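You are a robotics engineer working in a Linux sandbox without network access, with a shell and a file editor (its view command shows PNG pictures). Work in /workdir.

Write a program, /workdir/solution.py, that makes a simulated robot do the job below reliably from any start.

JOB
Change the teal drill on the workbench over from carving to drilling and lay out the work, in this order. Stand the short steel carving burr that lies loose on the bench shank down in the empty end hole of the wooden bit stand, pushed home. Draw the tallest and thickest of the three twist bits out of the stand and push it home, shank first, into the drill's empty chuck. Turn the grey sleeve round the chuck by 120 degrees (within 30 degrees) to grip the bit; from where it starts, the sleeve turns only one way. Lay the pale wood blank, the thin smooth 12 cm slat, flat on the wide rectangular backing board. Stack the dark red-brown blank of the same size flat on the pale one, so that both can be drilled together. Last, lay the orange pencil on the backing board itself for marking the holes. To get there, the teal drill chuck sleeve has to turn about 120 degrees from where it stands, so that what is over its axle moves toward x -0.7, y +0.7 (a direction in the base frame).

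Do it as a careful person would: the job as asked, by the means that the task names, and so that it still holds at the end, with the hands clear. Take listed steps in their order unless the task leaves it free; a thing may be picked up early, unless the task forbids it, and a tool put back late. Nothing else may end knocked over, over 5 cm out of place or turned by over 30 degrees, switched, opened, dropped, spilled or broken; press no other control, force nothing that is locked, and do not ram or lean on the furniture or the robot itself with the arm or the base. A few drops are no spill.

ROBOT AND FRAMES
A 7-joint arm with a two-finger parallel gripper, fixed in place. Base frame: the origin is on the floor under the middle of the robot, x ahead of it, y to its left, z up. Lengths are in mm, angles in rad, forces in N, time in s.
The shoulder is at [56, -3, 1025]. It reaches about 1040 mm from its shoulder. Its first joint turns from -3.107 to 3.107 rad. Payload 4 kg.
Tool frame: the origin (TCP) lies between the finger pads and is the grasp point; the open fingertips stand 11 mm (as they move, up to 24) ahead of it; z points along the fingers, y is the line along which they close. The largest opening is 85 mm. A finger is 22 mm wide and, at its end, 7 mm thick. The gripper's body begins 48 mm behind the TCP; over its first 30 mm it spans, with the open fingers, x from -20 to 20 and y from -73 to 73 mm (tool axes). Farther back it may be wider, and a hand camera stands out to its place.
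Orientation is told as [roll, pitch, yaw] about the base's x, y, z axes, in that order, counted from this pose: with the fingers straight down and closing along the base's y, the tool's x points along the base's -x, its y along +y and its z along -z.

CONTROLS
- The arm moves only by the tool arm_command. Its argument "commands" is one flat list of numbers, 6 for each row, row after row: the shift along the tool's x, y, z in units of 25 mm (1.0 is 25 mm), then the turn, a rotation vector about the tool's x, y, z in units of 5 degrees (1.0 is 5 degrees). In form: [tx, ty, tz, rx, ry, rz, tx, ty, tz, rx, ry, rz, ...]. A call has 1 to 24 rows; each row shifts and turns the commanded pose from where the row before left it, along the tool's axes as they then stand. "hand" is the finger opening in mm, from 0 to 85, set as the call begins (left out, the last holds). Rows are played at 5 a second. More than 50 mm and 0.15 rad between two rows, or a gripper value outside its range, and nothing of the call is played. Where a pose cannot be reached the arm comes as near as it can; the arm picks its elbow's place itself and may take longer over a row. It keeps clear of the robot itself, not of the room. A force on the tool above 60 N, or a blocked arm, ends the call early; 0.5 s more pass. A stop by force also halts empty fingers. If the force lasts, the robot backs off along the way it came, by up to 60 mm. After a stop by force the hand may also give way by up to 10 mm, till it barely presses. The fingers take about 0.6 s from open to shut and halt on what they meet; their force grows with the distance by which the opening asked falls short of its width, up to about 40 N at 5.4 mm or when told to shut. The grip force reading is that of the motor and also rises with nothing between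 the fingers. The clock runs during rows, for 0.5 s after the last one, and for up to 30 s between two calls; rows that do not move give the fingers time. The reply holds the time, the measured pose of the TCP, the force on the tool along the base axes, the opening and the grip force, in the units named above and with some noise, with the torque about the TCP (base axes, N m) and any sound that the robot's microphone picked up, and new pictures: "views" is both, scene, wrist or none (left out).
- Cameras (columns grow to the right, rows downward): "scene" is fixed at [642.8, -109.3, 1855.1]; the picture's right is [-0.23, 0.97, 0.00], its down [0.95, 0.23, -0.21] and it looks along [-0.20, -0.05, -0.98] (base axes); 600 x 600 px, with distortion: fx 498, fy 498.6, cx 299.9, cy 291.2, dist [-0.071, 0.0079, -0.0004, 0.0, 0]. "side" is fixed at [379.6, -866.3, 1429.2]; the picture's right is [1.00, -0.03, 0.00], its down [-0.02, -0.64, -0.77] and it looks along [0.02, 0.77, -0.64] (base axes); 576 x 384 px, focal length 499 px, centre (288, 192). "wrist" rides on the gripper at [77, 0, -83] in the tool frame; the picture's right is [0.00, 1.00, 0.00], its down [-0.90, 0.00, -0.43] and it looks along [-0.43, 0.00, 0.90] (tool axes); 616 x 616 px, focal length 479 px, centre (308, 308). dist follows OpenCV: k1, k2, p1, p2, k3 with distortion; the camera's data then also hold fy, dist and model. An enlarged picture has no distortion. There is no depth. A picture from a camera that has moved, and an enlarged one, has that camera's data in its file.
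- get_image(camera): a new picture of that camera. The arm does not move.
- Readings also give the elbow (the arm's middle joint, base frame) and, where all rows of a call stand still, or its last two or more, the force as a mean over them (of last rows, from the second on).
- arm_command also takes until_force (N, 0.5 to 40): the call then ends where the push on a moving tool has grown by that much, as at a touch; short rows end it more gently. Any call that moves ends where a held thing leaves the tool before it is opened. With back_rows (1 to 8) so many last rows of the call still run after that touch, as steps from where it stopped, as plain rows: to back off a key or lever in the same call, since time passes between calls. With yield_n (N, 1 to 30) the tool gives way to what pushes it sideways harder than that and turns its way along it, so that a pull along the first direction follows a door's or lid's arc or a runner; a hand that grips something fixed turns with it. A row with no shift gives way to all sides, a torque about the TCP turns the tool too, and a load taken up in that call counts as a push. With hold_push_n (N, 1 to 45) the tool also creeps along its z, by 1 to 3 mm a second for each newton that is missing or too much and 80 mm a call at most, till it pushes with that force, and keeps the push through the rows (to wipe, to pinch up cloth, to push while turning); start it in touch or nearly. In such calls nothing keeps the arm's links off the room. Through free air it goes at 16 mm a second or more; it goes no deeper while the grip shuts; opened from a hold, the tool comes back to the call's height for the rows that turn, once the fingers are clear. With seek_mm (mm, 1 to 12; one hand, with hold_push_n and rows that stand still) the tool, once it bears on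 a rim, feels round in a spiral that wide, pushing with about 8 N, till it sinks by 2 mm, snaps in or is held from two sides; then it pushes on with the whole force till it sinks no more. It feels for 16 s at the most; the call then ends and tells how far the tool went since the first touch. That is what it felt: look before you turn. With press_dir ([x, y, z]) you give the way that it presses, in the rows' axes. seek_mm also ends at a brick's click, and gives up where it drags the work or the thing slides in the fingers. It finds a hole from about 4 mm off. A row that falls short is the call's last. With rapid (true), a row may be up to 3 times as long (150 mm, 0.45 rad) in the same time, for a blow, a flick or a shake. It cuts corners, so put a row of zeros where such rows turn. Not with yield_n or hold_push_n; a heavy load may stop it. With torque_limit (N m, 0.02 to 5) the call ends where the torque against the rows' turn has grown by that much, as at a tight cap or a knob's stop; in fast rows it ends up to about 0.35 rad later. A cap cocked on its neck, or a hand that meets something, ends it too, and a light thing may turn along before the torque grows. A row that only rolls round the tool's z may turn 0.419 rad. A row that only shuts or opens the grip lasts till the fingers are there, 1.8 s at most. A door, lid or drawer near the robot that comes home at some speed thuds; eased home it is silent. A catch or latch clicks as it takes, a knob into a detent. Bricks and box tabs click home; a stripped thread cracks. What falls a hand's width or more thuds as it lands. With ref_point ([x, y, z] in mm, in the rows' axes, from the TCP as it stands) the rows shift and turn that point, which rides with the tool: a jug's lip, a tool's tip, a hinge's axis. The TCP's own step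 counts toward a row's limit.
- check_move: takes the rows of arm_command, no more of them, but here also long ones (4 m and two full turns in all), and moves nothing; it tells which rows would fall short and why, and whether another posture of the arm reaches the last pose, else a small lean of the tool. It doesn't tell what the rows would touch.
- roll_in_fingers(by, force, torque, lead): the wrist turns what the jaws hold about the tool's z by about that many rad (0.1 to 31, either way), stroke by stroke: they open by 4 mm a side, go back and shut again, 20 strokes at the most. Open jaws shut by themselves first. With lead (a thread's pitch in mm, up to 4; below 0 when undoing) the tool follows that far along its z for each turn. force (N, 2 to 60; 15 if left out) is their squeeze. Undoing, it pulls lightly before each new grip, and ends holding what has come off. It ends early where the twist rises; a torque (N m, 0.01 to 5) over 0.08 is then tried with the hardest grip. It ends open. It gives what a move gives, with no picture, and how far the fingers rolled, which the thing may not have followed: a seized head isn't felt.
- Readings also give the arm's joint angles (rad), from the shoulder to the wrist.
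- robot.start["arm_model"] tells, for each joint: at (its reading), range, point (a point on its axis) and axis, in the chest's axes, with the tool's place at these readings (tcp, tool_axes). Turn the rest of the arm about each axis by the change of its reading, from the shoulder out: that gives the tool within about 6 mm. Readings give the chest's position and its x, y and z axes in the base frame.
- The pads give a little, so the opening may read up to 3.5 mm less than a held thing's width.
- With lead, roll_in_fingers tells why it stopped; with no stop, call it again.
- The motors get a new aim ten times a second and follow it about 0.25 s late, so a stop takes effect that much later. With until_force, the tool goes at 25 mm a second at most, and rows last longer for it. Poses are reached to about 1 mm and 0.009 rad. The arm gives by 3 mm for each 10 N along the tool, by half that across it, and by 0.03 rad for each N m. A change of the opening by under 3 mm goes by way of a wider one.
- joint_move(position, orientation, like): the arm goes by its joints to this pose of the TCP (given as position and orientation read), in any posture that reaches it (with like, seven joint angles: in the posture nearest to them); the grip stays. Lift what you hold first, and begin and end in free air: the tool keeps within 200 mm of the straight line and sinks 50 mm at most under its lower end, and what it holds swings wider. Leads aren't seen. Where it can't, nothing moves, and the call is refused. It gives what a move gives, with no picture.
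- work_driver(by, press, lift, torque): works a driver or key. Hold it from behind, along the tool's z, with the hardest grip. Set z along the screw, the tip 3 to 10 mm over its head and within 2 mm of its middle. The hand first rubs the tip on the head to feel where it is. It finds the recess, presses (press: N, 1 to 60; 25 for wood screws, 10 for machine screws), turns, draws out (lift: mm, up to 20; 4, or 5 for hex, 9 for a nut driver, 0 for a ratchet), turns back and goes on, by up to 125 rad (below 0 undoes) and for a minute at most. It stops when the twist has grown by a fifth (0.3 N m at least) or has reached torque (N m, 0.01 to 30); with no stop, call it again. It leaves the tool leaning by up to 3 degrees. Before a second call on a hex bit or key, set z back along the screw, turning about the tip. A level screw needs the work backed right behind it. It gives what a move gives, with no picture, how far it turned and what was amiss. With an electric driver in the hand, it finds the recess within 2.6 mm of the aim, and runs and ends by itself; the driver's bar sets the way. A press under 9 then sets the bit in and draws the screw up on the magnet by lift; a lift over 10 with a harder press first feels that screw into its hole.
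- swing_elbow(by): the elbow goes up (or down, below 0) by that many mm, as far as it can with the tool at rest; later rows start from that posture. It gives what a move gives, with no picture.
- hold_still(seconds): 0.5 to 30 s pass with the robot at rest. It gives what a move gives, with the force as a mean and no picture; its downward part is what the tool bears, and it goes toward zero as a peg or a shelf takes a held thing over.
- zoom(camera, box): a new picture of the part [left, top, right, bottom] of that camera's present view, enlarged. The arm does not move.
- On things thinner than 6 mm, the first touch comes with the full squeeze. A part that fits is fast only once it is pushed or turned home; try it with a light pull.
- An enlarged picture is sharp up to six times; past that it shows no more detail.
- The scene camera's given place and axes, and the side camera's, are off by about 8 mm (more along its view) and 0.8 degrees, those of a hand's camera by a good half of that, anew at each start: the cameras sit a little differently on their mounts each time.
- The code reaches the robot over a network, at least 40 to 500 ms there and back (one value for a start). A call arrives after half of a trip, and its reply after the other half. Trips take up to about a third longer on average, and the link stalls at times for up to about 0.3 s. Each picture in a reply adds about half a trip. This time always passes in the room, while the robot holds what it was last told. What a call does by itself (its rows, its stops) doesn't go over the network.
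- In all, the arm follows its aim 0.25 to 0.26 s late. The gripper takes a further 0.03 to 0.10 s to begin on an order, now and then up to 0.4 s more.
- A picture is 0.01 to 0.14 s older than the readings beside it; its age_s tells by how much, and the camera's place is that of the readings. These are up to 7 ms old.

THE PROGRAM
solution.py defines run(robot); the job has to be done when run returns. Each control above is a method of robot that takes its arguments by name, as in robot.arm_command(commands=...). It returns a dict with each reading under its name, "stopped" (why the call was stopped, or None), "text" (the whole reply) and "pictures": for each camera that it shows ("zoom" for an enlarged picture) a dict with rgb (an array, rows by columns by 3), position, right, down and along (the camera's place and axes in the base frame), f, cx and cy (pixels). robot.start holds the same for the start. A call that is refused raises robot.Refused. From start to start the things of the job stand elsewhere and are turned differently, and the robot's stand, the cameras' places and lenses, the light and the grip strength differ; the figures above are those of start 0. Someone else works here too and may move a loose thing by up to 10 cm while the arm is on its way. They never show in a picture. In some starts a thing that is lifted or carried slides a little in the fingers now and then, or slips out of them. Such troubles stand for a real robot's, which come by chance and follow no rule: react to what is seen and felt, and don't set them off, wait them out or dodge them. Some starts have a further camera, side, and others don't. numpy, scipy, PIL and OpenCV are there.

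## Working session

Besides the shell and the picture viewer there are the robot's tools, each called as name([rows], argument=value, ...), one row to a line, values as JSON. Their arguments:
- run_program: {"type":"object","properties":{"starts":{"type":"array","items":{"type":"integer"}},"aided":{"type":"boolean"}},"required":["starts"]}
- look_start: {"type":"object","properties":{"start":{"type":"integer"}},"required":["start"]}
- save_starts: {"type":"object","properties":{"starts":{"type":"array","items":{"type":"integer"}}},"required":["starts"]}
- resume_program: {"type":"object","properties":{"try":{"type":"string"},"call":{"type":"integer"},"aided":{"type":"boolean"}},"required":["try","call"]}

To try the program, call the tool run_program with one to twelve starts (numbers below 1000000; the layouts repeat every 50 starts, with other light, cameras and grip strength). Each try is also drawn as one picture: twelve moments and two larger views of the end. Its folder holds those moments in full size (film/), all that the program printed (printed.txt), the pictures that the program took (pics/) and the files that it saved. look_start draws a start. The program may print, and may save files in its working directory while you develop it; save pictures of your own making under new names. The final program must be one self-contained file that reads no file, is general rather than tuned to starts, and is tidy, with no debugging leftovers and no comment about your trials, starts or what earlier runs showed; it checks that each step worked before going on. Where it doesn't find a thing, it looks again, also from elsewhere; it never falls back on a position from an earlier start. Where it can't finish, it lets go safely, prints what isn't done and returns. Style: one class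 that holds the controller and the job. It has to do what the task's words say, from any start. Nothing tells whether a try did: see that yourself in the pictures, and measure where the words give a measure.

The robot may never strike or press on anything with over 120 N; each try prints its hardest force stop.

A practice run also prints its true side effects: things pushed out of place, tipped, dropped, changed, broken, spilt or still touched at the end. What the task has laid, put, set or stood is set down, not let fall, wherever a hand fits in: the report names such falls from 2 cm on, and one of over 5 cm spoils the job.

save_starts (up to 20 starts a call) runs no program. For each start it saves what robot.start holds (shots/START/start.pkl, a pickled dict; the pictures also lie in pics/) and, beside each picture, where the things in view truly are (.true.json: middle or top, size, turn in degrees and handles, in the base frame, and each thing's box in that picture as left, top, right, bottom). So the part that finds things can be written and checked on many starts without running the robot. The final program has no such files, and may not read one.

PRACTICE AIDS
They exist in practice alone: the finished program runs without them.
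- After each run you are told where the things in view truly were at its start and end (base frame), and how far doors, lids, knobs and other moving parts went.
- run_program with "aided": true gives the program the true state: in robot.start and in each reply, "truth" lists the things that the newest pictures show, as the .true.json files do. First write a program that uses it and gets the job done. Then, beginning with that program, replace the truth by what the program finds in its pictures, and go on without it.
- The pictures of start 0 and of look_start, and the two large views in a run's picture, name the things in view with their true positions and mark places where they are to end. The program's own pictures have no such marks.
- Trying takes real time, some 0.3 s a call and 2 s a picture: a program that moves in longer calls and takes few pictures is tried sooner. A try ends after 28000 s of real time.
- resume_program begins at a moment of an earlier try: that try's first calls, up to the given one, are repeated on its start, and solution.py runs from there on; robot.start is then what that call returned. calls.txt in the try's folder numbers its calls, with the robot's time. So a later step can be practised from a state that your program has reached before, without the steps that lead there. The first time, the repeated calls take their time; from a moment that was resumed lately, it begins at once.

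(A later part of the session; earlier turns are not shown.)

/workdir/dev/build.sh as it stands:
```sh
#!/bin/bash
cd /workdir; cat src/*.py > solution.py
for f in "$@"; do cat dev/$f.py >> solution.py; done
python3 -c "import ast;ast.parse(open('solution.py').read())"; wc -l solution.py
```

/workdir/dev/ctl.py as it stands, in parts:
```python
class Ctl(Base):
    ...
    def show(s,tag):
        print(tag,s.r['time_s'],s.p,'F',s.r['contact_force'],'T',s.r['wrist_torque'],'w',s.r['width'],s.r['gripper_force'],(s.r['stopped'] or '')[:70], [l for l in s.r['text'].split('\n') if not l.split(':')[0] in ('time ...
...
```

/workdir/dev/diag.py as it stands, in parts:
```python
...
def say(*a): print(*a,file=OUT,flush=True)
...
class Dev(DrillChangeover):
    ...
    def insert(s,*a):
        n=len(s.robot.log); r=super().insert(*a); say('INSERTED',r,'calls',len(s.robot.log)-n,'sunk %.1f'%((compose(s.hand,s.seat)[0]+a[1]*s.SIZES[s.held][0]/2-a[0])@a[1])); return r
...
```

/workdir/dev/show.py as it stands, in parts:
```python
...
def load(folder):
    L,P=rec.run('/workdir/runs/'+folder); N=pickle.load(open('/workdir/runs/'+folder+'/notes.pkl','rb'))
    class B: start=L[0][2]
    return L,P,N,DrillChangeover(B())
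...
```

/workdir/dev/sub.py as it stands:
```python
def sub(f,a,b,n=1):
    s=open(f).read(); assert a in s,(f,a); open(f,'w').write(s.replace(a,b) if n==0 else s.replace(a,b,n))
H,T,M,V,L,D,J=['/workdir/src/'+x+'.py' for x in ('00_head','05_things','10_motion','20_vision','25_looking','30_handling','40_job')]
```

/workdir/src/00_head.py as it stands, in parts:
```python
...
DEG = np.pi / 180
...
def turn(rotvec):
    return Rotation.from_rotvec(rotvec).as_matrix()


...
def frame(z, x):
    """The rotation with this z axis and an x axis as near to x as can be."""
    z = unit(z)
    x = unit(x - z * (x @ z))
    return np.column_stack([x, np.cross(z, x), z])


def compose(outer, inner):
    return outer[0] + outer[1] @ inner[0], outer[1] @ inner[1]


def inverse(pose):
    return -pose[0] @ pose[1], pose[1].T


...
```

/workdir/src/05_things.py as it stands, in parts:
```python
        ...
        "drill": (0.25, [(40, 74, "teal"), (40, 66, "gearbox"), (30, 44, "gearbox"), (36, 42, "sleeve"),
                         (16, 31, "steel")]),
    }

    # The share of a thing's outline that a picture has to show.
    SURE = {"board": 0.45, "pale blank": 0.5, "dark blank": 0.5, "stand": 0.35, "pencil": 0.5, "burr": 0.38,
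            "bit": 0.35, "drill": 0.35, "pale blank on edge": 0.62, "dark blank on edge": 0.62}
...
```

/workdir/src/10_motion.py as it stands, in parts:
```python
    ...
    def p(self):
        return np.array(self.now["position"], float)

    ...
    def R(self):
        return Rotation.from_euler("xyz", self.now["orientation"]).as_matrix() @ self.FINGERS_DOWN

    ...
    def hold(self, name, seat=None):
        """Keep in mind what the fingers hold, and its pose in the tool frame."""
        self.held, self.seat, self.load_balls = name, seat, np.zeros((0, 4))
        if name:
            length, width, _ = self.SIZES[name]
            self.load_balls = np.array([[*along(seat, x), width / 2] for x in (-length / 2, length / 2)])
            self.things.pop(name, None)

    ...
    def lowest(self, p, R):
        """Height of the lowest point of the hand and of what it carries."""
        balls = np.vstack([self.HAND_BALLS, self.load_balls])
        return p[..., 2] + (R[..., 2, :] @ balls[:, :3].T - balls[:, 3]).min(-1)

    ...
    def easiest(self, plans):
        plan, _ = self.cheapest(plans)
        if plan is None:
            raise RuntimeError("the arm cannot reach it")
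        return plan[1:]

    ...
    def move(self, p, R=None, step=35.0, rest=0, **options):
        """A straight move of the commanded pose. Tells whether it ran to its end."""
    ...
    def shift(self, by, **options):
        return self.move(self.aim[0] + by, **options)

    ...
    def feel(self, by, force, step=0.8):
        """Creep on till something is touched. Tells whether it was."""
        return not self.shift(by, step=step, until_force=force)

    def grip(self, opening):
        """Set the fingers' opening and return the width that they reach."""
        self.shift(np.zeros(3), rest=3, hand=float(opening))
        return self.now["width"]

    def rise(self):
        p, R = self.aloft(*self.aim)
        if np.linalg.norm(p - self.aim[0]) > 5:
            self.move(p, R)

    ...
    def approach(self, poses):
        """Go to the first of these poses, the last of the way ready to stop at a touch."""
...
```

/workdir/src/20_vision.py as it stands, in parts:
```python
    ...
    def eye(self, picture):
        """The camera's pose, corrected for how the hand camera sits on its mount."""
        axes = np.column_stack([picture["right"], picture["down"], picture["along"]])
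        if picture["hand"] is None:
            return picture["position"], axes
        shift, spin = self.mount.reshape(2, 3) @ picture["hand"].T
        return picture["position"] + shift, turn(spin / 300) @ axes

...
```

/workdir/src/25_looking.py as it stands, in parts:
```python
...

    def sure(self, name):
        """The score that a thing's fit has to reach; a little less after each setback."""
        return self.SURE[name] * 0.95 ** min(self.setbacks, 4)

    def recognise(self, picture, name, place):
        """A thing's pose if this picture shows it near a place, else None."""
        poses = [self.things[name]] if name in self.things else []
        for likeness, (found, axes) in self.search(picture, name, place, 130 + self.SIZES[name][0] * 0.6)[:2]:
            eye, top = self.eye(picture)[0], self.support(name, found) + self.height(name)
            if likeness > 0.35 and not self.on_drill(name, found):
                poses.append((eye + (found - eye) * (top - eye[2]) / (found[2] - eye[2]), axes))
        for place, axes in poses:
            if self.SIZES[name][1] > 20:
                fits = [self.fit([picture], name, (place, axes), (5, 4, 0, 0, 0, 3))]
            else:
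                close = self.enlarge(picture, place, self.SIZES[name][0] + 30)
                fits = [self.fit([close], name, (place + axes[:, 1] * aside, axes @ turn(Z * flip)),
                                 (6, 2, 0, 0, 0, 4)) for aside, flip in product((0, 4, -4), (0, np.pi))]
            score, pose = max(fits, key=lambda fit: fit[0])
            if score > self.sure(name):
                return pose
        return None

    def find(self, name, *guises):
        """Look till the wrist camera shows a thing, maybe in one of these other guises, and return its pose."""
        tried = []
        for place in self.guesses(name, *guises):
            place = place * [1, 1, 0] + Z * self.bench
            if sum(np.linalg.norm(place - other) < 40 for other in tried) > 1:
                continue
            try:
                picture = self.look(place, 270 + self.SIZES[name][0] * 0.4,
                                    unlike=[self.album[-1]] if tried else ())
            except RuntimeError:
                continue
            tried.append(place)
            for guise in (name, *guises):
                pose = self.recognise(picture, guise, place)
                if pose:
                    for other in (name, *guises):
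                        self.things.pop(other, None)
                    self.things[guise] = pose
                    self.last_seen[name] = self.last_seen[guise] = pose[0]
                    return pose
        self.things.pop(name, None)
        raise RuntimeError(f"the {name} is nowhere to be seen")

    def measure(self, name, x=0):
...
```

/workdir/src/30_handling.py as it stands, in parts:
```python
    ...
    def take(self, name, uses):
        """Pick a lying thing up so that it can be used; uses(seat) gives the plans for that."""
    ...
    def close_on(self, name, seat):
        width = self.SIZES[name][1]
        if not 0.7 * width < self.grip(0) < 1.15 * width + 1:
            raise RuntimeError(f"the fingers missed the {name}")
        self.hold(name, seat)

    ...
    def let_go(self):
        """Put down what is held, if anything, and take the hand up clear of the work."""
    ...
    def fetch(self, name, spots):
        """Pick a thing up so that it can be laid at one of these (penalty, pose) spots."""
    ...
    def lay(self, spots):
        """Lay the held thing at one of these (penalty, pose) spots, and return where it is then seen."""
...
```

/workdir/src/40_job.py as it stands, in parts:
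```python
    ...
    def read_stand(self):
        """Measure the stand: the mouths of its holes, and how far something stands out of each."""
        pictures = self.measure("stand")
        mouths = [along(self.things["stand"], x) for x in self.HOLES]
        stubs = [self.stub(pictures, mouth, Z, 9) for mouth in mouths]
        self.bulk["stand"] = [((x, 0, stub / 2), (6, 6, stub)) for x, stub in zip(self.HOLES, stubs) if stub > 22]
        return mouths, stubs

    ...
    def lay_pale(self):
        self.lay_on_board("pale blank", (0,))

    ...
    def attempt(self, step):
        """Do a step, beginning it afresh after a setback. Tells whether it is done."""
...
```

```bash
cd /workdir/dev; cat > /tmp/p.py <<'EOF'
from sub import *
sub(T,'''    # The share of a thing's outline that a picture has to show.
''','''    # The least likeness in the hand camera; bare bench can look somewhat like the board.
    LIKE = {**dict.fromkeys(LOOKS, 0.35), "board": 0.47}
    # The share of a thing's outline that a picture has to show.
''')
sub(T,'''                         (16, 31, "steel")]),
    }

''','''                         (16, 31, "steel")]),
    }
''')
sub(L,'if likeness > 0.35 and not','if likeness > self.LIKE[name] * self.leniency and not')
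sub(L,'''    def sure(self, name):
        """The score that a thing's fit has to reach; a little less after each setback."""
        return self.SURE[name] * 0.95 ** min(self.setbacks, 4)
''','''    def sure(self, name):
        """The score that a thing's fit has to reach; a little less after each setback."""
        return self.SURE[name] * 0.95 ** min(self.setbacks, 4)
''')
sub(L,' * self.leniency','')
sub(D,'''            raise RuntimeError(f"the fingers missed the {name}")
        self.hold''','''            self.things.pop(name, None)
            raise RuntimeError(f"the fingers missed the {name}")
        self.hold''')
EOF
python3 -c "import sys;sys.path.insert(0,'.');exec(open('/tmp/p.py').read())"
cat > tip.py <<'EOF'

class Tipper(Dev):
    """practice only: stands the pale blank on its edge, and lays the pencil flush along the board"""
    def run(s):
        s.attempt(s.survey); s.read_stand()
        pose=s.things['pale blank']
        s.take('pale blank',lambda seat:[(0,[compose((pose[0]+Z*30,pose[1]),inverse(seat))])])
        plans=[]
        for sg in (1,-1):
            for roll in (75,65):
                tp=(pose[0]+Z*38,pose[1]@turn(X*sg*roll*DEG)); p,R=compose(tp,inverse(s.seat))
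                plans.append((abs(roll-75)/5+max(0,s.bench+12-s.lowest(p,R)),[(p+Z*80,R),(p,R)]))
        poses,=s.easiest(plans); say('low',s.lowest(*poses[1])-s.bench)
        s.approach(poses); s.move(poses[1][0]+Z*max(0,s.bench+8-s.lowest(*poses[1])),step=5,until_force=3.0)
        s.hold(None); s.grip(85); s.shift(-s.R[:,2]*70); s.rise(); s.last_seen['pale blank']=pose[0]
        for s.setbacks in range(1,7):
            try: s.let_go(); s.lay_pale(); break
            except Exception as e: say('SETBACK',e); print(e)
        s.setbacks=0
        b=s.things['board']; sy=np.sign((s.shoulder-b[0])@b[1][:,1]); sx=np.sign((s.things['pale blank'][0]-b[0])@b[1][:,0])
        spot=compose(b,(np.array([-sx*60,sy*(65+24),-22+3.5]),np.eye(3)))
        s.fetch('pencil',[(0,spot)]); pose=s.lay([(0,spot)])
        way=-b[1][:,1]*sy; p=pose[0]-way*22+Z*23
        poses,=s.easiest([(0,[(p+Z*30,frame(-Z,b[1][:,0]*k)),(p,frame(-Z,b[1][:,0]*k))]) for k in (1,-1)])
        s.approach(poses); s.grip(0); s.approach(poses[1:]); s.feel(way*45,3); s.shift(-way*10); s.rise()
        s.attempt(s.lay_pencil); s.attempt(s.rise)
Dev=Tipper
EOF
./build.sh diag tip
```

```text
1320 solution.py
```

run_program(starts=[3,6,16], aided=true)

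```text
start 3: the program crashed; ended at 115 s after 67 calls; force stops 0; side effects: none; picture: runs/020_start3/film.png
truly, at the start (base frame, mm): carving burr middle [40.0, -454.0, 803.0], turned 28.0 degrees; fourth stand hole top [138.0, -530.0, 808.0], turned -90.0 degrees; thick drill bit middle [166.0, -530.0, 857.0], turned 180.0 degrees; teal drill chuck mouth top [4.0, -654.0, 835.0], turned 89.0 degrees; teal drill chuck sleeve middle [-9.0, -654.0, 835.0], turned to 0.0 degrees (shut 0.0, open 240.0); pale wood blank middle [275.0, -422.0, 809.0], turned 49.0 degrees; backing board top [450.0, -660.0, 822.0], turned -90.0 degrees; dark wood blank middle [422.0, -454.0, 809.0], turned 151.0 degrees; orange pencil middle [531.0, -473.0, 803.0], turned 96.0 degrees; medium drill bit middle [194.0, -530.0, 852.0], turned 180.0 degrees; thin drill bit middle [222.0, -530.0, 847.0], turned 180.0 degrees; wooden bit stand middle [180.0, -530.0, 817.0], turned 180.0 degrees; teal drill chuck middle [1.0, -654.0, 835.0], turned to 0.0 degrees (shut 0.0, open 360.0)
truly, at the end (base frame, mm): carving burr middle [40.0, -454.0, 803.0], turned 28.0 degrees; fourth stand hole top [138.0, -530.0, 808.0], turned -90.0 degrees; thick drill bit middle [166.0, -530.0, 857.0], turned 180.0 degrees; teal drill chuck mouth top [4.0, -654.0, 835.0], turned 89.0 degrees; teal drill chuck sleeve middle [-9.0, -654.0, 835.0], turned to 0.0 degrees (shut 0.0, open 240.0); pale wood blank middle [202.0, -389.0, 809.0], turned 52.0 degrees; backing board top [450.0, -660.0, 822.0], turned -90.0 degrees; dark wood blank middle [422.0, -454.0, 809.0], turned 151.0 degrees; orange pencil middle [531.0, -473.0, 803.0], turned 96.0 degrees; thin drill bit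 middle [222.0, -530.0, 847.0], turned 180.0 degrees; medium drill bit middle [194.0, -530.0, 852.0], turned 180.0 degrees; wooden bit stand middle [180.0, -530.0, 817.0], turned 180.0 degrees; backing board middle [450.0, -660.0, 811.0], turned 180.0 degrees; teal drill chuck middle [1.0, -654.0, 835.0], turned to 0.0 degrees (shut 0.0, open 360.0); wood paring middle [210.0, -770.0, 802.0], turned -60.0 degrees
truly, parts that move: teal drill chuck sleeve turns from 0 (shut) to 240 (open) degrees: 0 at the start, 0 to 0 on the way, 0 at the end; teal drill chuck turns from 0 (shut) to 360 (open) degrees: 0 at the start, 0 to 0 on the way, 0 at the end; teal drill direction switch slides from 0 (shut) to 6 (open) mm: -0 at the start, -0 to -0 on the way, -0 at the end; teal drill trigger slides from 0 (shut) to 9 (open) mm: -0 at the start, -0 to -0 on the way, -0 at the end; teal drill lock button slides from 0 (shut) to 4 (open) mm: -0 at the start, -0 to -0 on the way, -0 at the end; vice screw bar turns from -2700 (shut) to 1350 (open) degrees: 0 at the start, 0 to 0 on the way, 0 at the end
calls 68 cpu 23
Traceback (most recent call last):
  File "solution.py", line 1292, in run
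    try: me.run()
         ~~~~~~^^
  File "solution.py", line 1300, in run
    s.take('pale blank',lambda seat:[(0,[compose((pose[0]+Z*30,pose[1]),inverse(seat))])])
    ~~~~~~^^^^^^^^^^^^^^^^^^^^^^^^^^^^^^^^^^^^^^^^^^^^^^^^^^^^^^^^^^^^^^^^^^^^^^^^^^^^^^^^
  File "solution.py", line 897, in take
    p, R = compose(self.watch(name), grasp)
                   ~~~~~~~~~~^^^^^^
  File "solution.py", line 1272, in watch
    p=super().watch(name); say('WATCH',name,s.miss(name,p)); return p
  File "solution.py", line 830, in watch
    raise RuntimeError(f"the {name} is no longer where it was")
RuntimeError: the pale blank is no longer where it was

start 6: the program ran to its end; ended at 1404 s after 623 calls; force stops 0; side effects: none; picture: runs/020_start6/film.png
truly, at the start (base frame, mm): carving burr middle [90.0, -354.0, 803.0], turned 28.0 degrees; fourth stand hole top [188.0, -430.0, 808.0], turned -90.0 degrees; thick drill bit middle [216.0, -430.0, 857.0], turned 180.0 degrees; teal drill chuck mouth top [54.0, -554.0, 835.0], turned 89.0 degrees; teal drill chuck sleeve middle [41.0, -554.0, 835.0], turned to 0.0 degrees (shut 0.0, open 240.0); pale wood blank middle [324.0, -264.0, 809.0], turned -73.0 degrees; backing board top [500.0, -560.0, 822.0], turned -90.0 degrees; dark wood blank middle [465.0, -303.0, 809.0], turned 97.0 degrees; orange pencil middle [795.0, -408.0, 803.0], turned -63.0 degrees; medium drill bit middle [244.0, -430.0, 852.0], turned -180.0 degrees; thin drill bit middle [272.0, -430.0, 847.0], turned 180.0 degrees; wooden bit stand middle [230.0, -430.0, 817.0], turned 180.0 degrees
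truly, at the end (base frame, mm): carving burr middle [90.0, -354.0, 803.0], turned 28.0 degrees; fourth stand hole top [188.0, -430.0, 808.0], turned -90.0 degrees; thick drill bit middle [216.0, -430.0, 857.0], turned 180.0 degrees; teal drill chuck mouth top [54.0, -554.0, 835.0], turned 89.0 degrees; teal drill chuck sleeve middle [41.0, -554.0, 835.0], turned to 0.0 degrees (shut 0.0, open 240.0); pale wood blank middle [401.0, -541.0, 831.0], turned 180.0 degrees; backing board top [500.0, -561.0, 822.0], turned -90.0 degrees; dark wood blank middle [465.0, -303.0, 809.0], turned 97.0 degrees; orange pencil middle [569.0, -492.0, 803.0], turned 0.0 degrees; backing board middle [500.0, -561.0, 811.0], turned 180.0 degrees; wood paring middle [610.0, -665.0, 802.0], turned 10.0 degrees; thin drill bit middle [272.0, -430.0, 847.0], turned 180.0 degrees; medium drill bit middle [244.0, -430.0, 852.0], turned -180.0 degrees; wood paring middle [830.0, -510.0, 802.0], turned -30.0 degrees; wooden bit stand middle [230.0, -430.0, 817.0], turned 180.0 degrees; sanding block middle [690.0, -730.0, 815.0], turned 180.0 degrees
truly, parts that move: teal drill chuck sleeve turns from 0 (shut) to 240 (open) degrees: 0 at the start, 0 to 0 on the way, 0 at the end; teal drill chuck turns from 0 (shut) to 360 (open) degrees: 0 at the start, 0 to 0 on the way, 0 at the end; middle bench drawer slides from 0 (shut) to 360 (open) mm: 0 at the start, 0 to 0 on the way, 0 at the end; teal drill direction switch slides from 0 (shut) to 6 (open) mm: -0 at the start, -0 to -0 on the way, -0 at the end; teal drill trigger slides from 0 (shut) to 9 (open) mm: -0 at the start, -0 to -0 on the way, -0 at the end; teal drill lock button slides from 0 (shut) to 4 (open) mm: -0 at the start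, -0 to -0 on the way, -0 at the end; vice jaw slides from -30 (shut) to 15 (open) mm: 0 at the start, 0 to 0 on the way, 0 at the end; vice screw bar turns from -2700 (shut) to 1350 (open) degrees: 0 at the start, 0 to 0 on the way, 0 at the end
lay_pencil: the fingers met something beside the pencil
lay_pencil: the fingers met something beside the pencil
lay_pencil: the fingers met something beside the pencil
lay_pencil: the fingers met something beside the pencil
lay_pencil: the fingers met something beside the pencil
lay_pencil: the fingers met something beside the pencil
lay_pencil: the fingers met something beside the pencil
lay_pencil: the fingers met something beside the pencil
lay_pencil: the fingers met something beside the pencil
calls 622 cpu 88

start 16: the program ran to its end; ended at 1331 s after 692 calls; force stops 0; side effects: none; picture: runs/020_start16/film.png
truly, at the start (base frame, mm): carving burr middle [40.0, -404.0, 803.0], turned 28.0 degrees; fourth stand hole top [138.0, -480.0, 808.0], turned -90.0 degrees; thick drill bit middle [166.0, -480.0, 857.0], turned 180.0 degrees; teal drill chuck mouth top [4.0, -604.0, 835.0], turned 89.0 degrees; teal drill chuck sleeve middle [-9.0, -604.0, 835.0], turned to 0.0 degrees (shut 0.0, open 240.0); pale wood blank middle [266.0, -342.0, 809.0], turned -76.0 degrees; backing board top [450.0, -610.0, 822.0], turned -90.0 degrees; dark wood blank middle [438.0, -382.0, 809.0], turned -148.0 degrees; orange pencil middle [579.0, -487.0, 803.0], turned 11.0 degrees; medium drill bit middle [194.0, -480.0, 852.0], turned 180.0 degrees; thin drill bit middle [222.0, -480.0, 847.0], turned 180.0 degrees; wooden bit stand middle [180.0, -480.0, 817.0], turned 180.0 degrees; teal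 drill chuck middle [1.0, -604.0, 835.0], turned to 0.0 degrees (shut 0.0, open 360.0); teal drill middle [-147.0, -680.0, 827.0], turned 0.0 degrees; teal drill direction switch middle [-180.0, -646.0, 827.0], slid to -0.0 (shut 0.0, open 6.0)
truly, at the end (base frame, mm): carving burr middle [40.0, -404.0, 803.0], turned 28.0 degrees; fourth stand hole top [138.0, -480.0, 808.0], turned -90.0 degrees; thick drill bit middle [166.0, -480.0, 857.0], turned 180.0 degrees; teal drill chuck mouth top [4.0, -604.0, 835.0], turned 89.0 degrees; teal drill chuck sleeve middle [-9.0, -604.0, 835.0], turned to 0.0 degrees (shut 0.0, open 240.0); pale wood blank middle [349.0, -612.0, 831.0], turned 180.0 degrees; backing board top [450.0, -612.0, 822.0], turned -90.0 degrees; dark wood blank middle [438.0, -382.0, 809.0], turned -148.0 degrees; orange pencil middle [521.0, -543.0, 803.0], turned 0.0 degrees; backing board middle [450.0, -612.0, 811.0], turned 180.0 degrees; wood paring middle [560.0, -715.0, 802.0], turned 10.0 degrees; thin drill bit middle [222.0, -480.0, 847.0], turned 180.0 degrees; medium drill bit middle [194.0, -480.0, 852.0], turned 180.0 degrees; wood paring middle [780.0, -560.0, 802.0], turned -30.0 degrees; wooden bit stand middle [180.0, -480.0, 817.0], turned 180.0 degrees; left bench drawer middle [640.0, -482.0, 656.0], slid to 0.0 (shut 0.0, open 360.0)
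truly, parts that move: teal drill chuck sleeve turns from 0 (shut) to 240 (open) degrees: 0 at the start, 0 to 0 on the way, 0 at the end; teal drill chuck turns from 0 (shut) to 360 (open) degrees: 0 at the start, 0 to 0 on the way, 0 at the end; teal drill direction switch slides from 0 (shut) to 6 (open) mm: -0 at the start, -0 to -0 on the way, -0 at the end; middle bench drawer slides from 0 (shut) to 360 (open) mm: 0 at the start, 0 to 0 on the way, 0 at the end; teal drill trigger slides from 0 (shut) to 9 (open) mm: -0 at the start, -0 to -0 on the way, -0 at the end; teal drill lock button slides from 0 (shut) to 4 (open) mm: -0 at the start, -0 to -0 on the way, -0 at the end; left bench drawer slides from 0 (shut) to 360 (open) mm: 0 at the start, 0 to 0 on the way, 0 at the end; vice jaw slides from -30 (shut) to 15 (open) mm: 0 at the start, 0 to 0 on the way, 0 at the end
the pale blank is no longer where it was
lay_pencil: the fingers met something beside the pencil
lay_pencil: the fingers met something beside the pencil
lay_pencil: the fingers met something beside the pencil
lay_pencil: the fingers met something beside the pencil
lay_pencil: the fingers met something beside the pencil
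lay_pencil: the fingers met something beside the pencil
lay_pencil: the fingers met something beside the pencil
lay_pencil: the fingers met something beside the pencil
lay_pencil: the fingers met something beside the pencil
calls 691 cpu 93
```

```bash
cd /workdir/runs/020_start6; grep -vE '^   #' diag.txt | cut -c1-200 | sed -n 1,140p
```

```text
STEP survey 0
find stand
  search stand scene [(0.87, [228.0, -427.0]), (0.3, [459.0, -306.0]), (0.27, [414.0, -837.0]), (0.27, [320.0, -267.0])] 1s
  search stand wrist [(0.92, [229.0, -432.0])] 0s
  fit stand 1 (5.0, 4.0, 0.0, 0.0, 0.0, 3.0) 0.61 moved [0.4 2.1 0. ] [0. 0. 0.]
FOUND stand [ 229.6 -429.8  834. ] [-0.4  0.2  0. ] (#4)
find drill
  search drill scene [(1.13, [-20.0, -548.0]), (0.81, [336.0, -952.0]), (0.53, [-127.0, -535.0]), (0.53, [255.0, -951.0])] 3s
  search drill wrist [(0.71, [-3.0, -555.0]), (0.4, [-116.0, -543.0]), (0.34, [-176.0, -655.0]), (0.32, [82.0, -561.0])] 0s
  fit drill 1 (5.0, 4.0, 0.0, 0.0, 0.0, 3.0) 0.62 moved [1.7 0.7 0. ] [0.  0.  0.5]
FOUND drill [  -1.1 -554.   835. ] [0.9 0.3 0. ] (#8)
find burr
  search burr scene [(1.03, [88.0, -352.0]), (0.56, [863.0, -662.0]), (0.54, [163.0, 178.0]), (0.5, [955.0, -287.0])] 1s
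  search burr wrist [(0.86, [92.0, -353.0]), (0.32, [208.0, -401.0]), (0.24, [94.0, -209.0]), (0.22, [49.0, -404.0])] 0s
  fit burr 1 (6.0, 2.0, 0.0, 0.0, 0.0, 4.0) 0.57 moved [-1.3  3.   0. ] [ 0.   0.  -4.7]
  fit burr 1 (6.0, 2.0, 0.0, 0.0, 0.0, 4.0) 0.11 moved [0.6 1.9 0. ] [0.  0.  1.2]
  fit burr 1 (6.0, 2.0, 0.0, 0.0, 0.0, 4.0) 0.57 moved [-1.3 -1.   0. ] [ 0.   0.  -4.7]
  fit burr 1 (6.0, 2.0, 0.0, 0.0, 0.0, 4.0) 0.50 moved [15.3 -0.2  0. ] [ 0.   0.  -4.9]
  fit burr 1 (6.0, 2.0, 0.0, 0.0, 0.0, 4.0) 0.42 moved [-1.5  3.9  0. ] [ 0.  0. -4.]
  fit burr 1 (6.0, 2.0, 0.0, 0.0, 0.0, 4.0) 0.14 moved [ 2.7 -1.5  0. ] [ 0.   0.  -4.3]
FOUND burr [  89.5 -354.1  803. ] [-0.1  0.5  0. ] (#13)
find board
  search board scene [(0.73, [499.0, -558.0]), (0.43, [115.0, -662.0]), (0.43, [135.0, -718.0]), (0.41, [279.0, -718.0])] 1s
  search board wrist [(0.59, [497.0, -564.0]), (0.28, [641.0, -565.0]), (0.24, [361.0, -564.0]), (0.22, [501.0, -484.0])] 0s
  fit board 1 (5.0, 4.0, 0.0, 0.0, 0.0, 3.0) 0.77 moved [1.4 2.  0. ] [0.  0.  0.1]
FOUND board [ 498.3 -561.6  822. ] [-1.7 -1.6 11. ] yaw 0.1 tilt 0 (#17)
find pale blank
  search pale blank scene [(0.85, [323.0, -261.0]), (0.36, [617.0, -517.0]), (0.34, [377.0, -517.0]), (0.33, [377.0, -603.0])] 1s
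  search pale blank wrist [(0.57, [326.0, -264.0]), (0.26, [358.0, -424.0]), (0.24, [462.0, -304.0]), (0.17, [345.0, -142.0])] 0s
  fit pale blank 1 (5.0, 4.0, 0.0, 0.0, 0.0, 3.0) 0.76 moved [-0.   1.9  0. ] [0.  0.  3.3]
FOUND pale blank [ 323.8 -264.7  818. ] [-0.6  0.4  0. ] yaw -0.5 tilt 0 (#21)
find dark blank
  search dark blank scene [(1.09, [461.0, -301.0]), (0.23, [221.0, -427.0])] 1s
  search dark blank wrist [(0.76, [463.0, -305.0])] 0s
  fit dark blank 1 (5.0, 4.0, 0.0, 0.0, 0.0, 3.0) 0.79 moved [ 0.8 -1.3  0. ] [ 0.   0.  -1.5]
FOUND dark blank [ 464.6 -303.9  818. ] [-0.8  0.5  0. ] yaw 0.3 tilt 0 (#25)
find pencil
  search pencil scene [(1.19, [795.0, -404.0]), (0.41, [605.0, -626.0]), (0.39, [613.0, -494.0]), (0.38, [389.0, -492.0])] 4s
  search pencil wrist [(0.82, [797.0, -405.0]), (0.33, [685.0, -406.0]), (0.33, [863.0, -323.0]), (0.31, [769.0, -600.0])] 0s
  fit pencil 1 (6.0, 2.0, 0.0, 0.0, 0.0, 4.0) 0.84 moved [6.2 3.5 0. ] [ 0.   0.  -0.7]
  fit pencil 1 (6.0, 2.0, 0.0, 0.0, 0.0, 4.0) 0.84 moved [-6.2 -3.5  0. ] [ 0.   0.  -0.7]
  fit pencil 1 (6.0, 2.0, 0.0, 0.0, 0.0, 4.0) 0.84 moved [ 6.2 -0.4  0. ] [ 0.   0.  -0.7]
  fit pencil 1 (6.0, 2.0, 0.0, 0.0, 0.0, 4.0) 0.84 moved [-6.2  0.4  0. ] [ 0.   0.  -0.7]
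  fit pencil 1 (6.0, 2.0, 0.0, 0.0, 0.0, 4.0) 0.84 moved [6.2 7.5 0. ] [ 0.   0.  -0.7]
  fit pencil 1 (6.0, 2.0, 0.0, 0.0, 0.0, 4.0) 0.42 moved [-6.1 -3.5  0. ] [0.  0.  3.7]
FOUND pencil [ 791.2 -401.4  803.5] [7.6 0.4 0.5] yaw -0.5 tilt 0 (#30)
find stand
  search stand wrist [(1.02, [231.0, -431.0]), (0.17, [312.0, -290.0])] 0s
  fit stand 1 (5.0, 4.0, 0.0, 0.0, 0.0, 3.0) 0.61 moved [-0.1 -0.6  0. ] [0.  0.  0.1]
FOUND stand [ 229.5 -430.4  834. ] [-0.5 -0.4  0. ] (#34)
CAL [ 2.2  2.5  0.5  2.5 -2.5  1.6] 800.9
  fit stand 5 (4.0, 4.0, 2.0, 0.0, 0.0, 2.0) 0.54 moved [0.8 0.2 0. ] [ 0.  0. -0.]
  fit stand 4 (1.0, 1.0, 1.0, 0.0, 0.0, 1.0) 0.51 moved [-0.1 -0.2 -0.1] [ 0.  0. -0.]
MEASURED stand [ 0.2 -0.4 -0. ] (#57)
  stub 14.0
  stub 79.5
  stub 71.0
  stub 54.5
find pale blank
  search pale blank wrist [(0.85, [323.0, -266.0]), (0.22, [463.0, -305.0]), (0.2, [389.0, -425.0]), (0.2, [224.0, -239.0])] 0s
  fit pale blank 1 (5.0, 4.0, 0.0, 0.0, 0.0, 3.0) 0.80 moved [-0.1 -0.7  0. ] [0.  0.  0.2]
FOUND pale blank [ 324.5 -264.6  818. ] [-0.7 -0.3  0. ] yaw -0.3 tilt 0 (#62)
  fit pale blank 1 (0.5, 1.5, 1.0, 0.0, 0.0, 1.5) 0.68 moved [ 0.2 -0.1 -0.6] [ 0.   0.  -0.2]
WATCH pale blank [-0.4 -0.4  0. ] yaw -0.5 tilt 0 (#66)
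  fit pale blank 1 (0.5, 1.5, 1.0, 0.0, 0.0, 1.5) 0.61 moved [-0.1 -0.2 -0.1] [0.  0.  0.1]
WATCH pale blank [-0.6 -0.6  0. ] yaw -0.5 tilt 0 (#68)
low -0.7555273481768836
REFUSED joint_move it found no way there; nothing moved
REFUSED joint_move it found no way there; nothing moved
find board
  search board wrist [(0.57, [500.0, -560.0]), (0.25, [652.0, -566.0]), (0.24, [573.0, -564.0]), (0.23, [368.0, -568.0])] 0s
  fit board 1 (5.0, 4.0, 0.0, 0.0, 0.0, 3.0) 0.79 moved [2.1 1.4 0. ] [ 0.  0. -0.]
FOUND board [ 500.4 -560.1  822. ] [ 0.4 -0.1 11. ] yaw 0.1 tilt 0 (#87)
find pale blank
  search pale blank wrist [(0.53, [344.0, -261.0]), (0.28, [356.0, -425.0]), (0.24, [463.0, -305.0]), (0.19, [362.0, -371.0])] 0s
  fit pale blank 1 (5.0, 4.0, 0.0, 0.0, 0.0, 3.0) 0.70 moved [-0.5  0.1  0. ] [0.  0.  0.2]
FOUND pale blank [ 344.2 -261.6  818.9] [-0.6  0.1  0.9] yaw -0.1 tilt 0 (#91)
find pale blank
  search pale blank wrist [(0.55, [344.0, -263.0]), (0.29, [358.0, -425.0]), (0.24, [462.0, -302.0]), (0.21, [448.0, -425.0])] 0s
  fit pale blank 1 (5.0, 4.0, 0.0, 0.0, 0.0, 3.0) 0.72 moved [ 0.3 -0.1  0. ] [0.  0.  0.4]
FOUND pale blank [ 344.1 -261.3  818.9] [-0.3  0.   0.9] yaw 0.3 tilt 0 (#94)
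CAL [ 2.4  1.9  0.5  2.  -2.6  1.6] 801.0
  fit pale blank 5 (4.0, 4.0, 8.0, 12.0, 10.0, 2.0) 0.78 moved [ 0.2 -0.6 -2. ] [ 1.6  0.3 -0.6]
  fit pale blank 4 (1.0, 1.0, 2.2, 2.4, 2.0, 1.0) 0.74 moved [-0.  -0.2 -0.3] [-0.  -0.2  0.1]
MEASURED pale blank [-0.2 -0.5 -1.3] yaw -0.2 tilt 0 (#117)
  fit pale blank 1 (0.5, 1.5, 1.0, 0.0, 0.0, 1.5) 0.65 moved [-0.2  0.6  0.7] [ 0.  -0.  -0.1]
WATCH pale blank [-0.4  0.1 -1.3] yaw -0.3 tilt 0 (#123)
  fit pale blank 1 (0.5, 1.5, 1.0, 0.0, 0.0, 1.5) 0.55 moved [ 0.  -0.2  0.6] [ 0.  0. -0.]
WATCH pale blank [-0.4 -0.1 -1.3] yaw -0.3 tilt 0 (#125)
  fit pale blank 1 (2.0, 0.5, 1.0, 0.0, 0.5, 0.5) 0.66 moved [ 0.2 -0.1 -0.4] [ 0.   0.5 -0.1]
  fit pale blank 1 (4.0, 0.5, 6.0, 0.0, 1.5, 0.5) 0.69 moved [ 2.5  0.2 -1.3] [0.  2.7 0.2]
LOAD pale blank was [-0.4  0.2 -0.4] yaw 0.0 tilt 1 (#133) NOW [-0.2  0.1 -0.8] yaw -0.1 tilt 1 (#133)
find pale blank
  search pale blank wrist [(0.82, [405.0, -541.0]), (0.32, [531.0, -601.0]), (0.3, [531.0, -517.0]), (0.28, [531.0, -439.0])] 0s
  fit pale blank 1 (5.0, 4.0, 0.0, 0.0, 0.0, 3.0) 0.82 moved [ 0.7 -0.   0. ] [ 0.   0.  -0.1]
FOUND pale blank [ 401.1 -540.3  840. ] [ 0.1 -0.3  0. ] yaw -0.1 tilt 0 (#142)
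find pencil
  search pencil wrist [(0.99, [796.0, -406.0]), (0.33, [677.0, -406.0]), (0.31, [818.0, -451.0]), (0.31, [668.0, -499.0])] 0s
  fit pencil 1 (6.0, 2.0, 0.0, 0.0, 0.0, 4.0) 0.85 moved [ 1.2 -0.6  0. ] [0.  0.  0.1]
  fit pencil 1 (6.0, 2.0, 0.0, 0.0, 0.0, 4.0) 0.85 moved [-1.2  0.6  0. ] [0. 0. 0.]
  fit pencil 1 (6.0, 2.0, 0.0, 0.0, 0.0, 4.0) 0.85 moved [ 1.2 -4.6  0. ] [0.  0.  0.1]
  fit pencil 1 (6.0, 2.0, 0.0, 0.0, 0.0, 4.0) 0.85 moved [-1.2  4.6  0. ] [0.  0.  0.1]
  fit pencil 1 (6.0, 2.0, 0.0, 0.0, 0.0, 4.0) 0.85 moved [1.2 3.4 0. ] [0. 0. 0.]
  fit pencil 1 (6.0, 2.0, 0.0, 0.0, 0.0, 4.0) 0.85 moved [-1.2 -3.4  0. ] [0.  0.  0.1]
FOUND pencil [ 791.2 -400.1  803.5] [-8.8  0.2  0.5] yaw -0.4 tilt 0 (#147)
  fit pencil 1 (0.5, 1.5, 1.0, 0.0, 0.0, 1.5) 0.86 moved [-0.2  0.1 -0.2] [ 0.  0. -0.]
WATCH pencil [-9.   0.3  0.5] yaw -0.4 tilt 0 (#151)
  fit pencil 1 (0.5, 1.5, 1.0, 0.0, 0.0, 1.5) 0.90 moved [ 0.1 -0.1  0.1] [ 0.   0.  -0.1]
WATCH pencil [-8.8  0.2  0.5] yaw -0.5 tilt 0 (#153)
  fit pencil 1 (1.0, 0.5, 0.5, 0.0, 2.0, 1.0) 0.86 moved [ 0.5 -0.  -0.2] [-0.   1.5  0.1]
  fit pencil 1 (5.0, 0.5, 3.0, 0.0, 8.0, 3.0) 0.87 moved [ 2.   0.  -2.9] [-0.   2.7  0.1]
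LOAD pencil was [-8.8  0.6  0.2] yaw -0.0 tilt 1 (#164) NOW [-8.3  0.6 -0.2] yaw 0.1 tilt 1 (#164)
find pencil
  search pencil wrist [(0.9, [568.0, -470.0]), (0.37, [584.0, -635.0]), (0.31, [502.0, -399.0]), (0.31, [594.0, -403.0])] 0s
  fit pencil 1 (6.0, 2.0, 0.0, 0.0, 0.0, 4.0) 0.80 moved [-0.9 -0.3  0. ] [ 0.  0. -0.]
  fit pencil 1 (6.0, 2.0, 0.0, 0.0, 0.0, 4.0) 0.80 moved [0.9 0.3 0. ] [ 0.  0. -0.]
  fit pencil 1 (6.0, 2.0, 0.0, 0.0, 0.0, 4.0) 0.80 moved [-0.9 -4.3  0. ] [ 0.   0.  -0.1]
  fit pencil 1 (6.0, 2.0, 0.0, 0.0, 0.0, 4.0) 0.80 moved [0.9 4.3 0. ] [ 0.  0. -0.]
  fit pencil 1 (6.0, 2.0, 0.0, 0.0, 0.0, 4.0) 0.80 moved [-0.9  3.7  0. ] [ 0.  0. -0.]
  fit pencil 1 (6.0, 2.0, 0.0, 0.0, 0.0, 4.0) 0.80 moved [ 0.9 -3.7  0. ] [ 0.  0. -0.]
FOUND pencil [ 559.1 -471.5  804.5] [-8.9 -0.5  1.5] yaw 0.0 tilt 0 (#173)
STEP lay_pencil 0
find board
  search board wrist [(0.4, [498.0, -562.0]), (0.28, [642.0, -564.0]), (0.25, [502.0, -510.0]), (0.24, [574.0, -558.0])] 0s
  fit board 1 (5.0, 4.0, 0.0, 0.0, 0.0, 3.0) 0.80 moved [ 0.  -1.2  0. ] [ 0.   0.  -0.3]
FOUND board [ 500.4 -561.3  822. ] [ 0.4 -0.3 11. ] yaw -0.2 tilt 0 (#186)
find pencil
  search pencil wrist [(1.06, [551.0, -490.0]), (0.56, [616.0, -496.0]), (0.51, [501.0, -493.0]), (0.34, [585.0, -638.0])] 0s
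  fit pencil 1 (6.0, 2.0, 0.0, 0.0, 0.0, 4.0) 0.01 moved [ 1.4 -0.4  0. ] [ 0.   0.  -3.2]
  fit pencil 1 (6.0, 2.0, 0.0, 0.0, 0.0, 4.0) 0.01 moved [-1.4  0.4  0. ] [ 0.   0.  -3.2]
  fit pencil 1 (6.0, 2.0, 0.0, 0.0, 0.0, 4.0) 0.02 moved [1.3 0.8 0. ] [0.  0.  1.3]
  fit pencil 1 (6.0, 2.0, 0.0, 0.0, 0.0, 4.0) 0.02 moved [-1.3 -0.7  0. ] [0.  0.  1.3]
  fit pencil 1 (6.0, 2.0, 0.0, 0.0, 0.0, 4.0) 0.31 moved [ 0.4 -7.4  0. ] [0.  0.  9.2]
  fit pencil 1 (6.0, 2.0, 0.0, 0.0, 0.0, 4.0) 0.36 moved [-0.7  9.6  0. ] [0.  0.  6.9]
  fit pencil 1 (6.0, 2.0, 0.0, 0.0, 0.0, 4.0) 0.81 moved [ 8.9 -3.   0. ] [ 0.   0.  -0.4]
  fit pencil 1 (6.0, 2.0, 0.0, 0.0, 0.0, 4.0) 0.81 moved [-8.9  3.   0. ] [ 0.   0.  -0.4]
  fit pencil 1 (6.0, 2.0, 0.0, 0.0, 0.0, 4.0) 0.45 moved [ 9.2 -2.8  0. ] [0.  0.  3.8]
  fit pencil 1 (6.0, 2.0, 0.0, 0.0, 0.0, 4.0) 0.81 moved [-8.9  7.   0. ] [ 0.   0.  -0.4]
  fit pencil 1 (6.0, 2.0, 0.0, 0.0, 0.0, 4.0) 0.81 moved [8.9 1.  0. ] [ 0.   0.  -0.4]
  fit pencil 1 (6.0, 2.0, 0.0, 0.0, 0.0, 4.0) 0.81 moved [-8.9 -1.   0. ] [ 0.   0.  -0.4]
```

View /workdir/runs/020_start6/film.png

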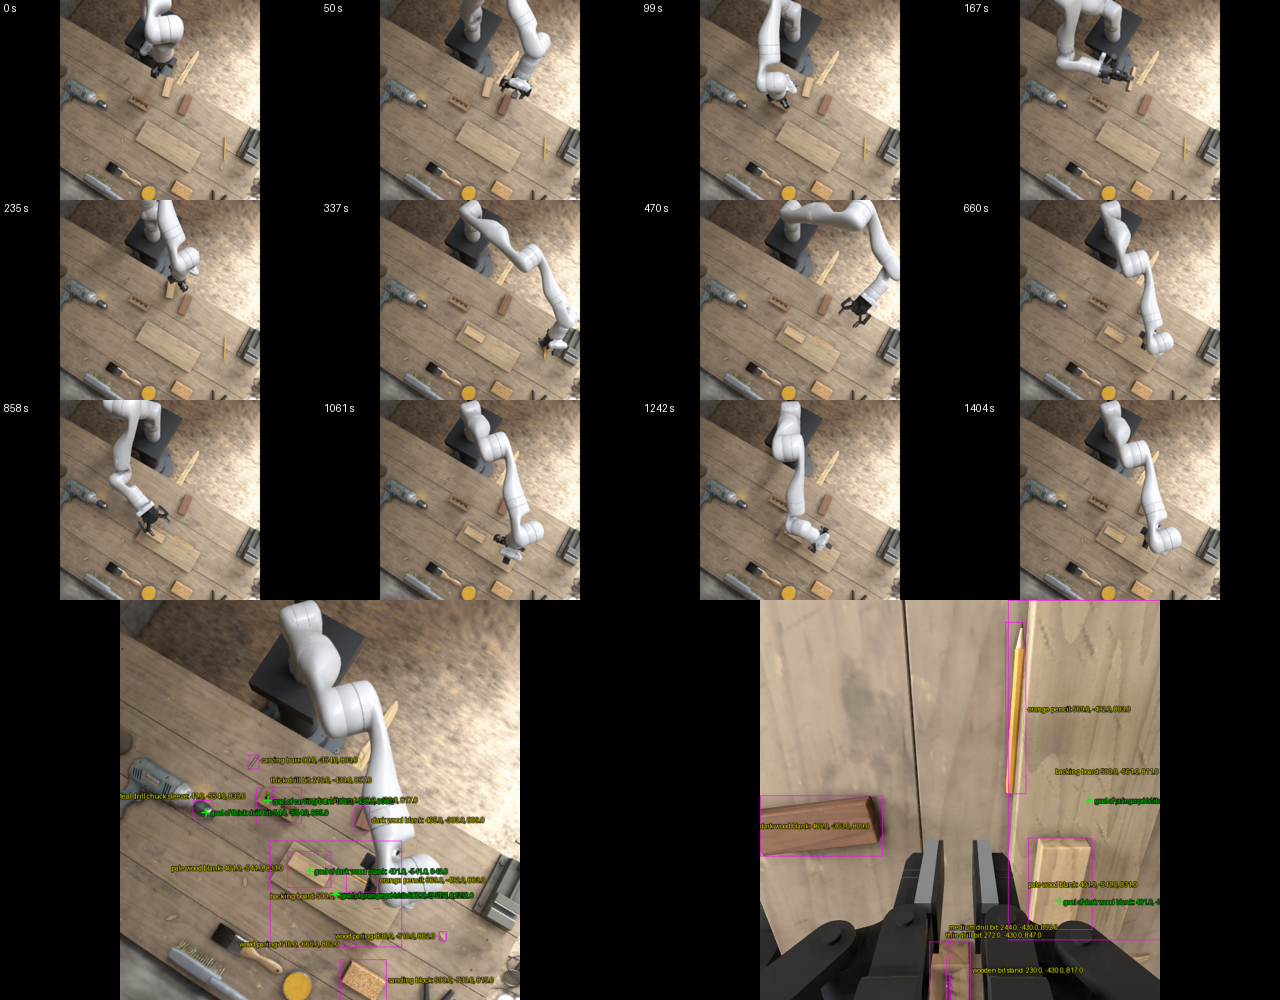

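```bash
cd /workdir/runs/020_start6; n=$(grep -n 'STEP lay_pencil 2' diag.txt | cut -d: -f1); m=$(grep -n 'STEP lay_pencil 3' diag.txt | cut -d: -f1); sed -n "${n},${m}p" diag.txt | grep -vE '^  (fit|search)' | tail -24 | cut -c1-220; cd ../020_start16; grep -E '^(FOUND|MEAS|SETB|STEP)' diag.txt | sed -n 8,40p | cut -c1-200
```

```text
   #277 617.0 arm_c {'until_force': 7.0} [515.7, -458.1, 982.4] F[-0.4, -0.3, 0.4] T[0.0, 0.02, 0.03] w85.2/0.0  
   #278 618.8 arm_c {'hand': 85.0} [515.7, -458.1, 982.7] F[-0.24, 0.01, 0.14] T[0.01, 0.03, 0.0] w85.2/0.1  
   #279 get_image {'camera': 'wrist'}
   #280 zoom {'camera': 'wrist', 'box': [104, 155, 354, 405]}
CAL [ 2.2  2.1  0.4  2.3 -2.5  1.5] 800.9
MEASURED pencil [9.3 0.9 1.1] yaw -0.4 tilt 0 (#280)
   #281 625.4 arm_c  [516.5, -457.5, 988.3] F[0.6, -0.3, -0.1] T[-0.03, 0.02, -0.02] w85.2/0.0  
   #282 634.0 joint  [554.4, -491.6, 987.8] F[-0.2, 0.3, 0.3] T[-0.04, -0.01, -0.02] w85.2/0.0  
   #283 639.5 arm_c {'until_force': 7.0} [554.9, -492.0, 870.3] F[-1.1, -0.8, 0.0] T[0.0, 0.03, -0.02] w85.2/0.1  
   #284 642.0 arm_c {'hand': 27.76298120460133} [554.8, -492.0, 870.7] F[-0.03, 0.04, 0.12] T[0.0, -0.02, 0.03] w28.0/0.1  
   #285 get_image {'camera': 'wrist'}
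WATCH pencil [ 9.4 -0.2  1.1] yaw 0.0 tilt 0 (#285)
   #286 645.3 arm_c {'until_force': 4.0} [553.5, -491.2, 847.3] F[-1.2, 0.5, 0.5] T[0.06, 0.0, -0.04] w28.0/0.1 stopped in row 8: the force on the tool changed by as much a 
   #287 647.2 arm_c  [554.4, -490.5, 880.6] F[-0.3, 0.1, -0.3] T[-0.02, -0.03, -0.03] w28.0/0.1  
   #288 649.7 arm_c {'until_force': 7.0} [560.5, -488.2, 874.9] F[0.2, -0.7, 0.5] T[0.03, 0.0, -0.02] w28.0/0.1  
   #289 651.6 arm_c {'hand': 0.0} [560.5, -488.1, 874.7] F[-0.13, 0.01, -0.14] T[0.0, -0.01, -0.01] w0.0/27.8  
   #290 653.9 arm_c {'until_force': 7.0} [560.9, -487.6, 840.0] F[-1.8, 0.4, 2.9] T[-0.01, -0.02, -0.02] w0.0/28.0  
   #291 656.0 arm_c {'until_force': 4.0} [560.9, -487.5, 840.0] F[-0.2, 0.3, -0.5] T[0.0, 0.0, 0.01] w0.0/27.9 stopped in row 6: the force on the tool changed by as much a 
   #292 658.4 arm_c {'until_force': 12.0} [559.9, -461.5, 840.3] F[0.1, -0.6, -0.4] T[-0.02, 0.01, 0.03] w0.0/27.8  
   #293 659.6 arm_c  [558.9, -462.3, 874.0] F[0.1, -0.7, -0.7] T[0.02, -0.01, -0.01] w0.0/27.8  
SETBACK lay_pencil the fingers met something beside the pencil
   #294 661.5 arm_c {'hand': 12.0} [559.1, -462.7, 875.0] F[-0.11, 0.29, 0.01] T[0.0, 0.01, 0.0] w12.0/0.1  
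   #295 663.5 arm_c  [543.0, -446.2, 986.8] F[0.3, 0.3, 1.1] T[0.0, -0.02, -0.03] w12.0/0.0  
STEP lay_pencil 3
FOUND pencil [ 564.1 -494.1  803.5] [-16.   -4.3   0.5] yaw -0.5 tilt 0 (#30)
FOUND stand [ 172.8 -477.8  834. ] [-7.2  2.3  0. ] (#34)
MEASURED stand [ 0.1 -0.3 -0.1] (#58)
FOUND pale blank [ 266.  -342.3  818. ] [-0.3  0.   0. ] yaw 0.2 tilt 0 (#63)
FOUND board [ 450.  -610.1  822. ] [-0.  -0.1 11. ] yaw 0.0 tilt 0 (#90)
FOUND pale blank [ 285.  -335.6  818.7] [ 0.4 -0.1  0.7] yaw -0.3 tilt 0 (#94)
FOUND pale blank [ 285.4 -335.7  818.7] [ 0.2 -0.4  0.7] yaw -0.2 tilt 0 (#97)
MEASURED pale blank [ 0.1 -0.3 -0.8] yaw -0.3 tilt 0 (#120)
SETBACK the pale blank is no longer where it was
FOUND board [ 450.2 -610.4  822. ] [ 0.2 -0.4 11. ] yaw -0.0 tilt 0 (#131)
FOUND pale blank [ 234.7 -330.2  818.9] [-0.7 -1.6  0.9] yaw 0.1 tilt 0 (#135)
FOUND pale blank [ 234.  -330.4  818.9] [-0.7 -0.9  0.9] yaw 0.2 tilt 0 (#139)
MEASURED pale blank [-0.4 -0.7 -0.8] yaw 0.1 tilt 0 (#162)
FOUND pale blank [ 349.1 -611.6  840. ] [ 0.1 -0.6  0. ] yaw 0.1 tilt 0 (#187)
FOUND pencil [ 570.1 -488.9  803.5] [9.1 0.3 0.5] yaw -0.6 tilt 0 (#192)
FOUND pencil [ 511.3 -521.2  804.2] [-8.7 -0.2  1.2] yaw -0.0 tilt 0 (#215)
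STEP lay_pencil 0
FOUND board [ 450.2 -611.6  822. ] [ 0.2  0.4 11. ] yaw -0.4 tilt 0 (#228)
FOUND pencil [ 512.1 -543.2  804.2] [8.9 0.3 1.2] yaw -0.6 tilt 0 (#234)
SETBACK lay_pencil the fingers met something beside the pencil
STEP lay_pencil 1
FOUND board [ 450.2 -611.5  822. ] [ 0.2  0.5 11. ] yaw -0.3 tilt 0 (#245)
FOUND pencil [ 512.1 -543.1  804.2] [-8.9 -0.2  1.2] yaw -0.6 tilt 0 (#250)
MEASURED pencil [-9.1 -0.7  1. ] yaw -0.5 tilt 0 (#281)
SETBACK lay_pencil the fingers met something beside the pencil
STEP lay_pencil 2
FOUND board [ 450.2 -611.7  822. ] [ 0.2  0.3 11. ] yaw -0.3 tilt 0 (#295)
FOUND pencil [ 511.8 -543.3  804. ] [-9.2 -0.4  1. ] yaw -0.6 tilt 0 (#300)
MEASURED pencil [-9.1 -0.7  1.1] yaw -0.5 tilt 0 (#331)
SETBACK lay_pencil the fingers met something beside the pencil
STEP lay_pencil 3
FOUND board [ 450.3 -611.8  822. ] [ 0.3  0.2 11. ] yaw -0.3 tilt 0 (#352)
FOUND pencil [ 512.3 -543.2  804.3] [8.7 0.3 1.3] yaw -0.6 tilt 0 (#357)
```

```bash
cd /workdir; cat > /tmp/f.py <<'EOF'
import pickle,glob
for f in sorted(glob.glob('runs/01[3-9]_*/log.pkl')):
    log=pickle.load(open(f,'rb')); seen=set()
    for i,(n,k,r) in enumerate(log):
        for t in r.get('truth',[]):
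            if 'blank' in t['name'] and t.get('tilt',0)>60 and (t['name']) not in seen:
                seen.add(t['name']); print(f,i,t['name'],t.get('centre'),t.get('tilt'),r.get('time_s'),r.get('position'))
EOF
python3 /tmp/f.py; cat dev/knock.py
```

```text
runs/016_start10/log.pkl 158 dark wood blank [409.0, -495.0, 809.0] 180 322.9 [373.0, -579.9, 991.5]
runs/016_start12/log.pkl 162 dark wood blank [445.0, -453.0, 809.0] 180 316.4 [432.8, -534.3, 991.2]
runs/016_start8/log.pkl 162 dark wood blank [360.0, -378.0, 809.0] 180 281.4 [437.8, -503.4, 988.3]
import pickle,glob,sys,numpy as np
for f in sorted(sum([glob.glob('/workdir/runs/'+a) for a in sys.argv[1:]],[])):
    L=pickle.load(open(f+'/log.pkl','rb')); last={}; ev=[]
    for i,(n,k,r) in enumerate(L):
        for t in r.get('truth',[]):
            if t['name'] in('thin drill bit','medium drill bit','wooden bit stand','teal drill','backing board') and 'centre' in t:
                c=np.array(t['centre'],float); nm=t['name']
                if nm in last and np.abs(c-last[nm][1]).max()>1.5: ev.append('%s #%d-%d %s'%(nm.split()[0],last[nm][0],i,(c-last[nm][1]).astype(int).tolist()))
                last[nm]=i,c
    print(f.split('/')[-1],'; '.join(ev))
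```

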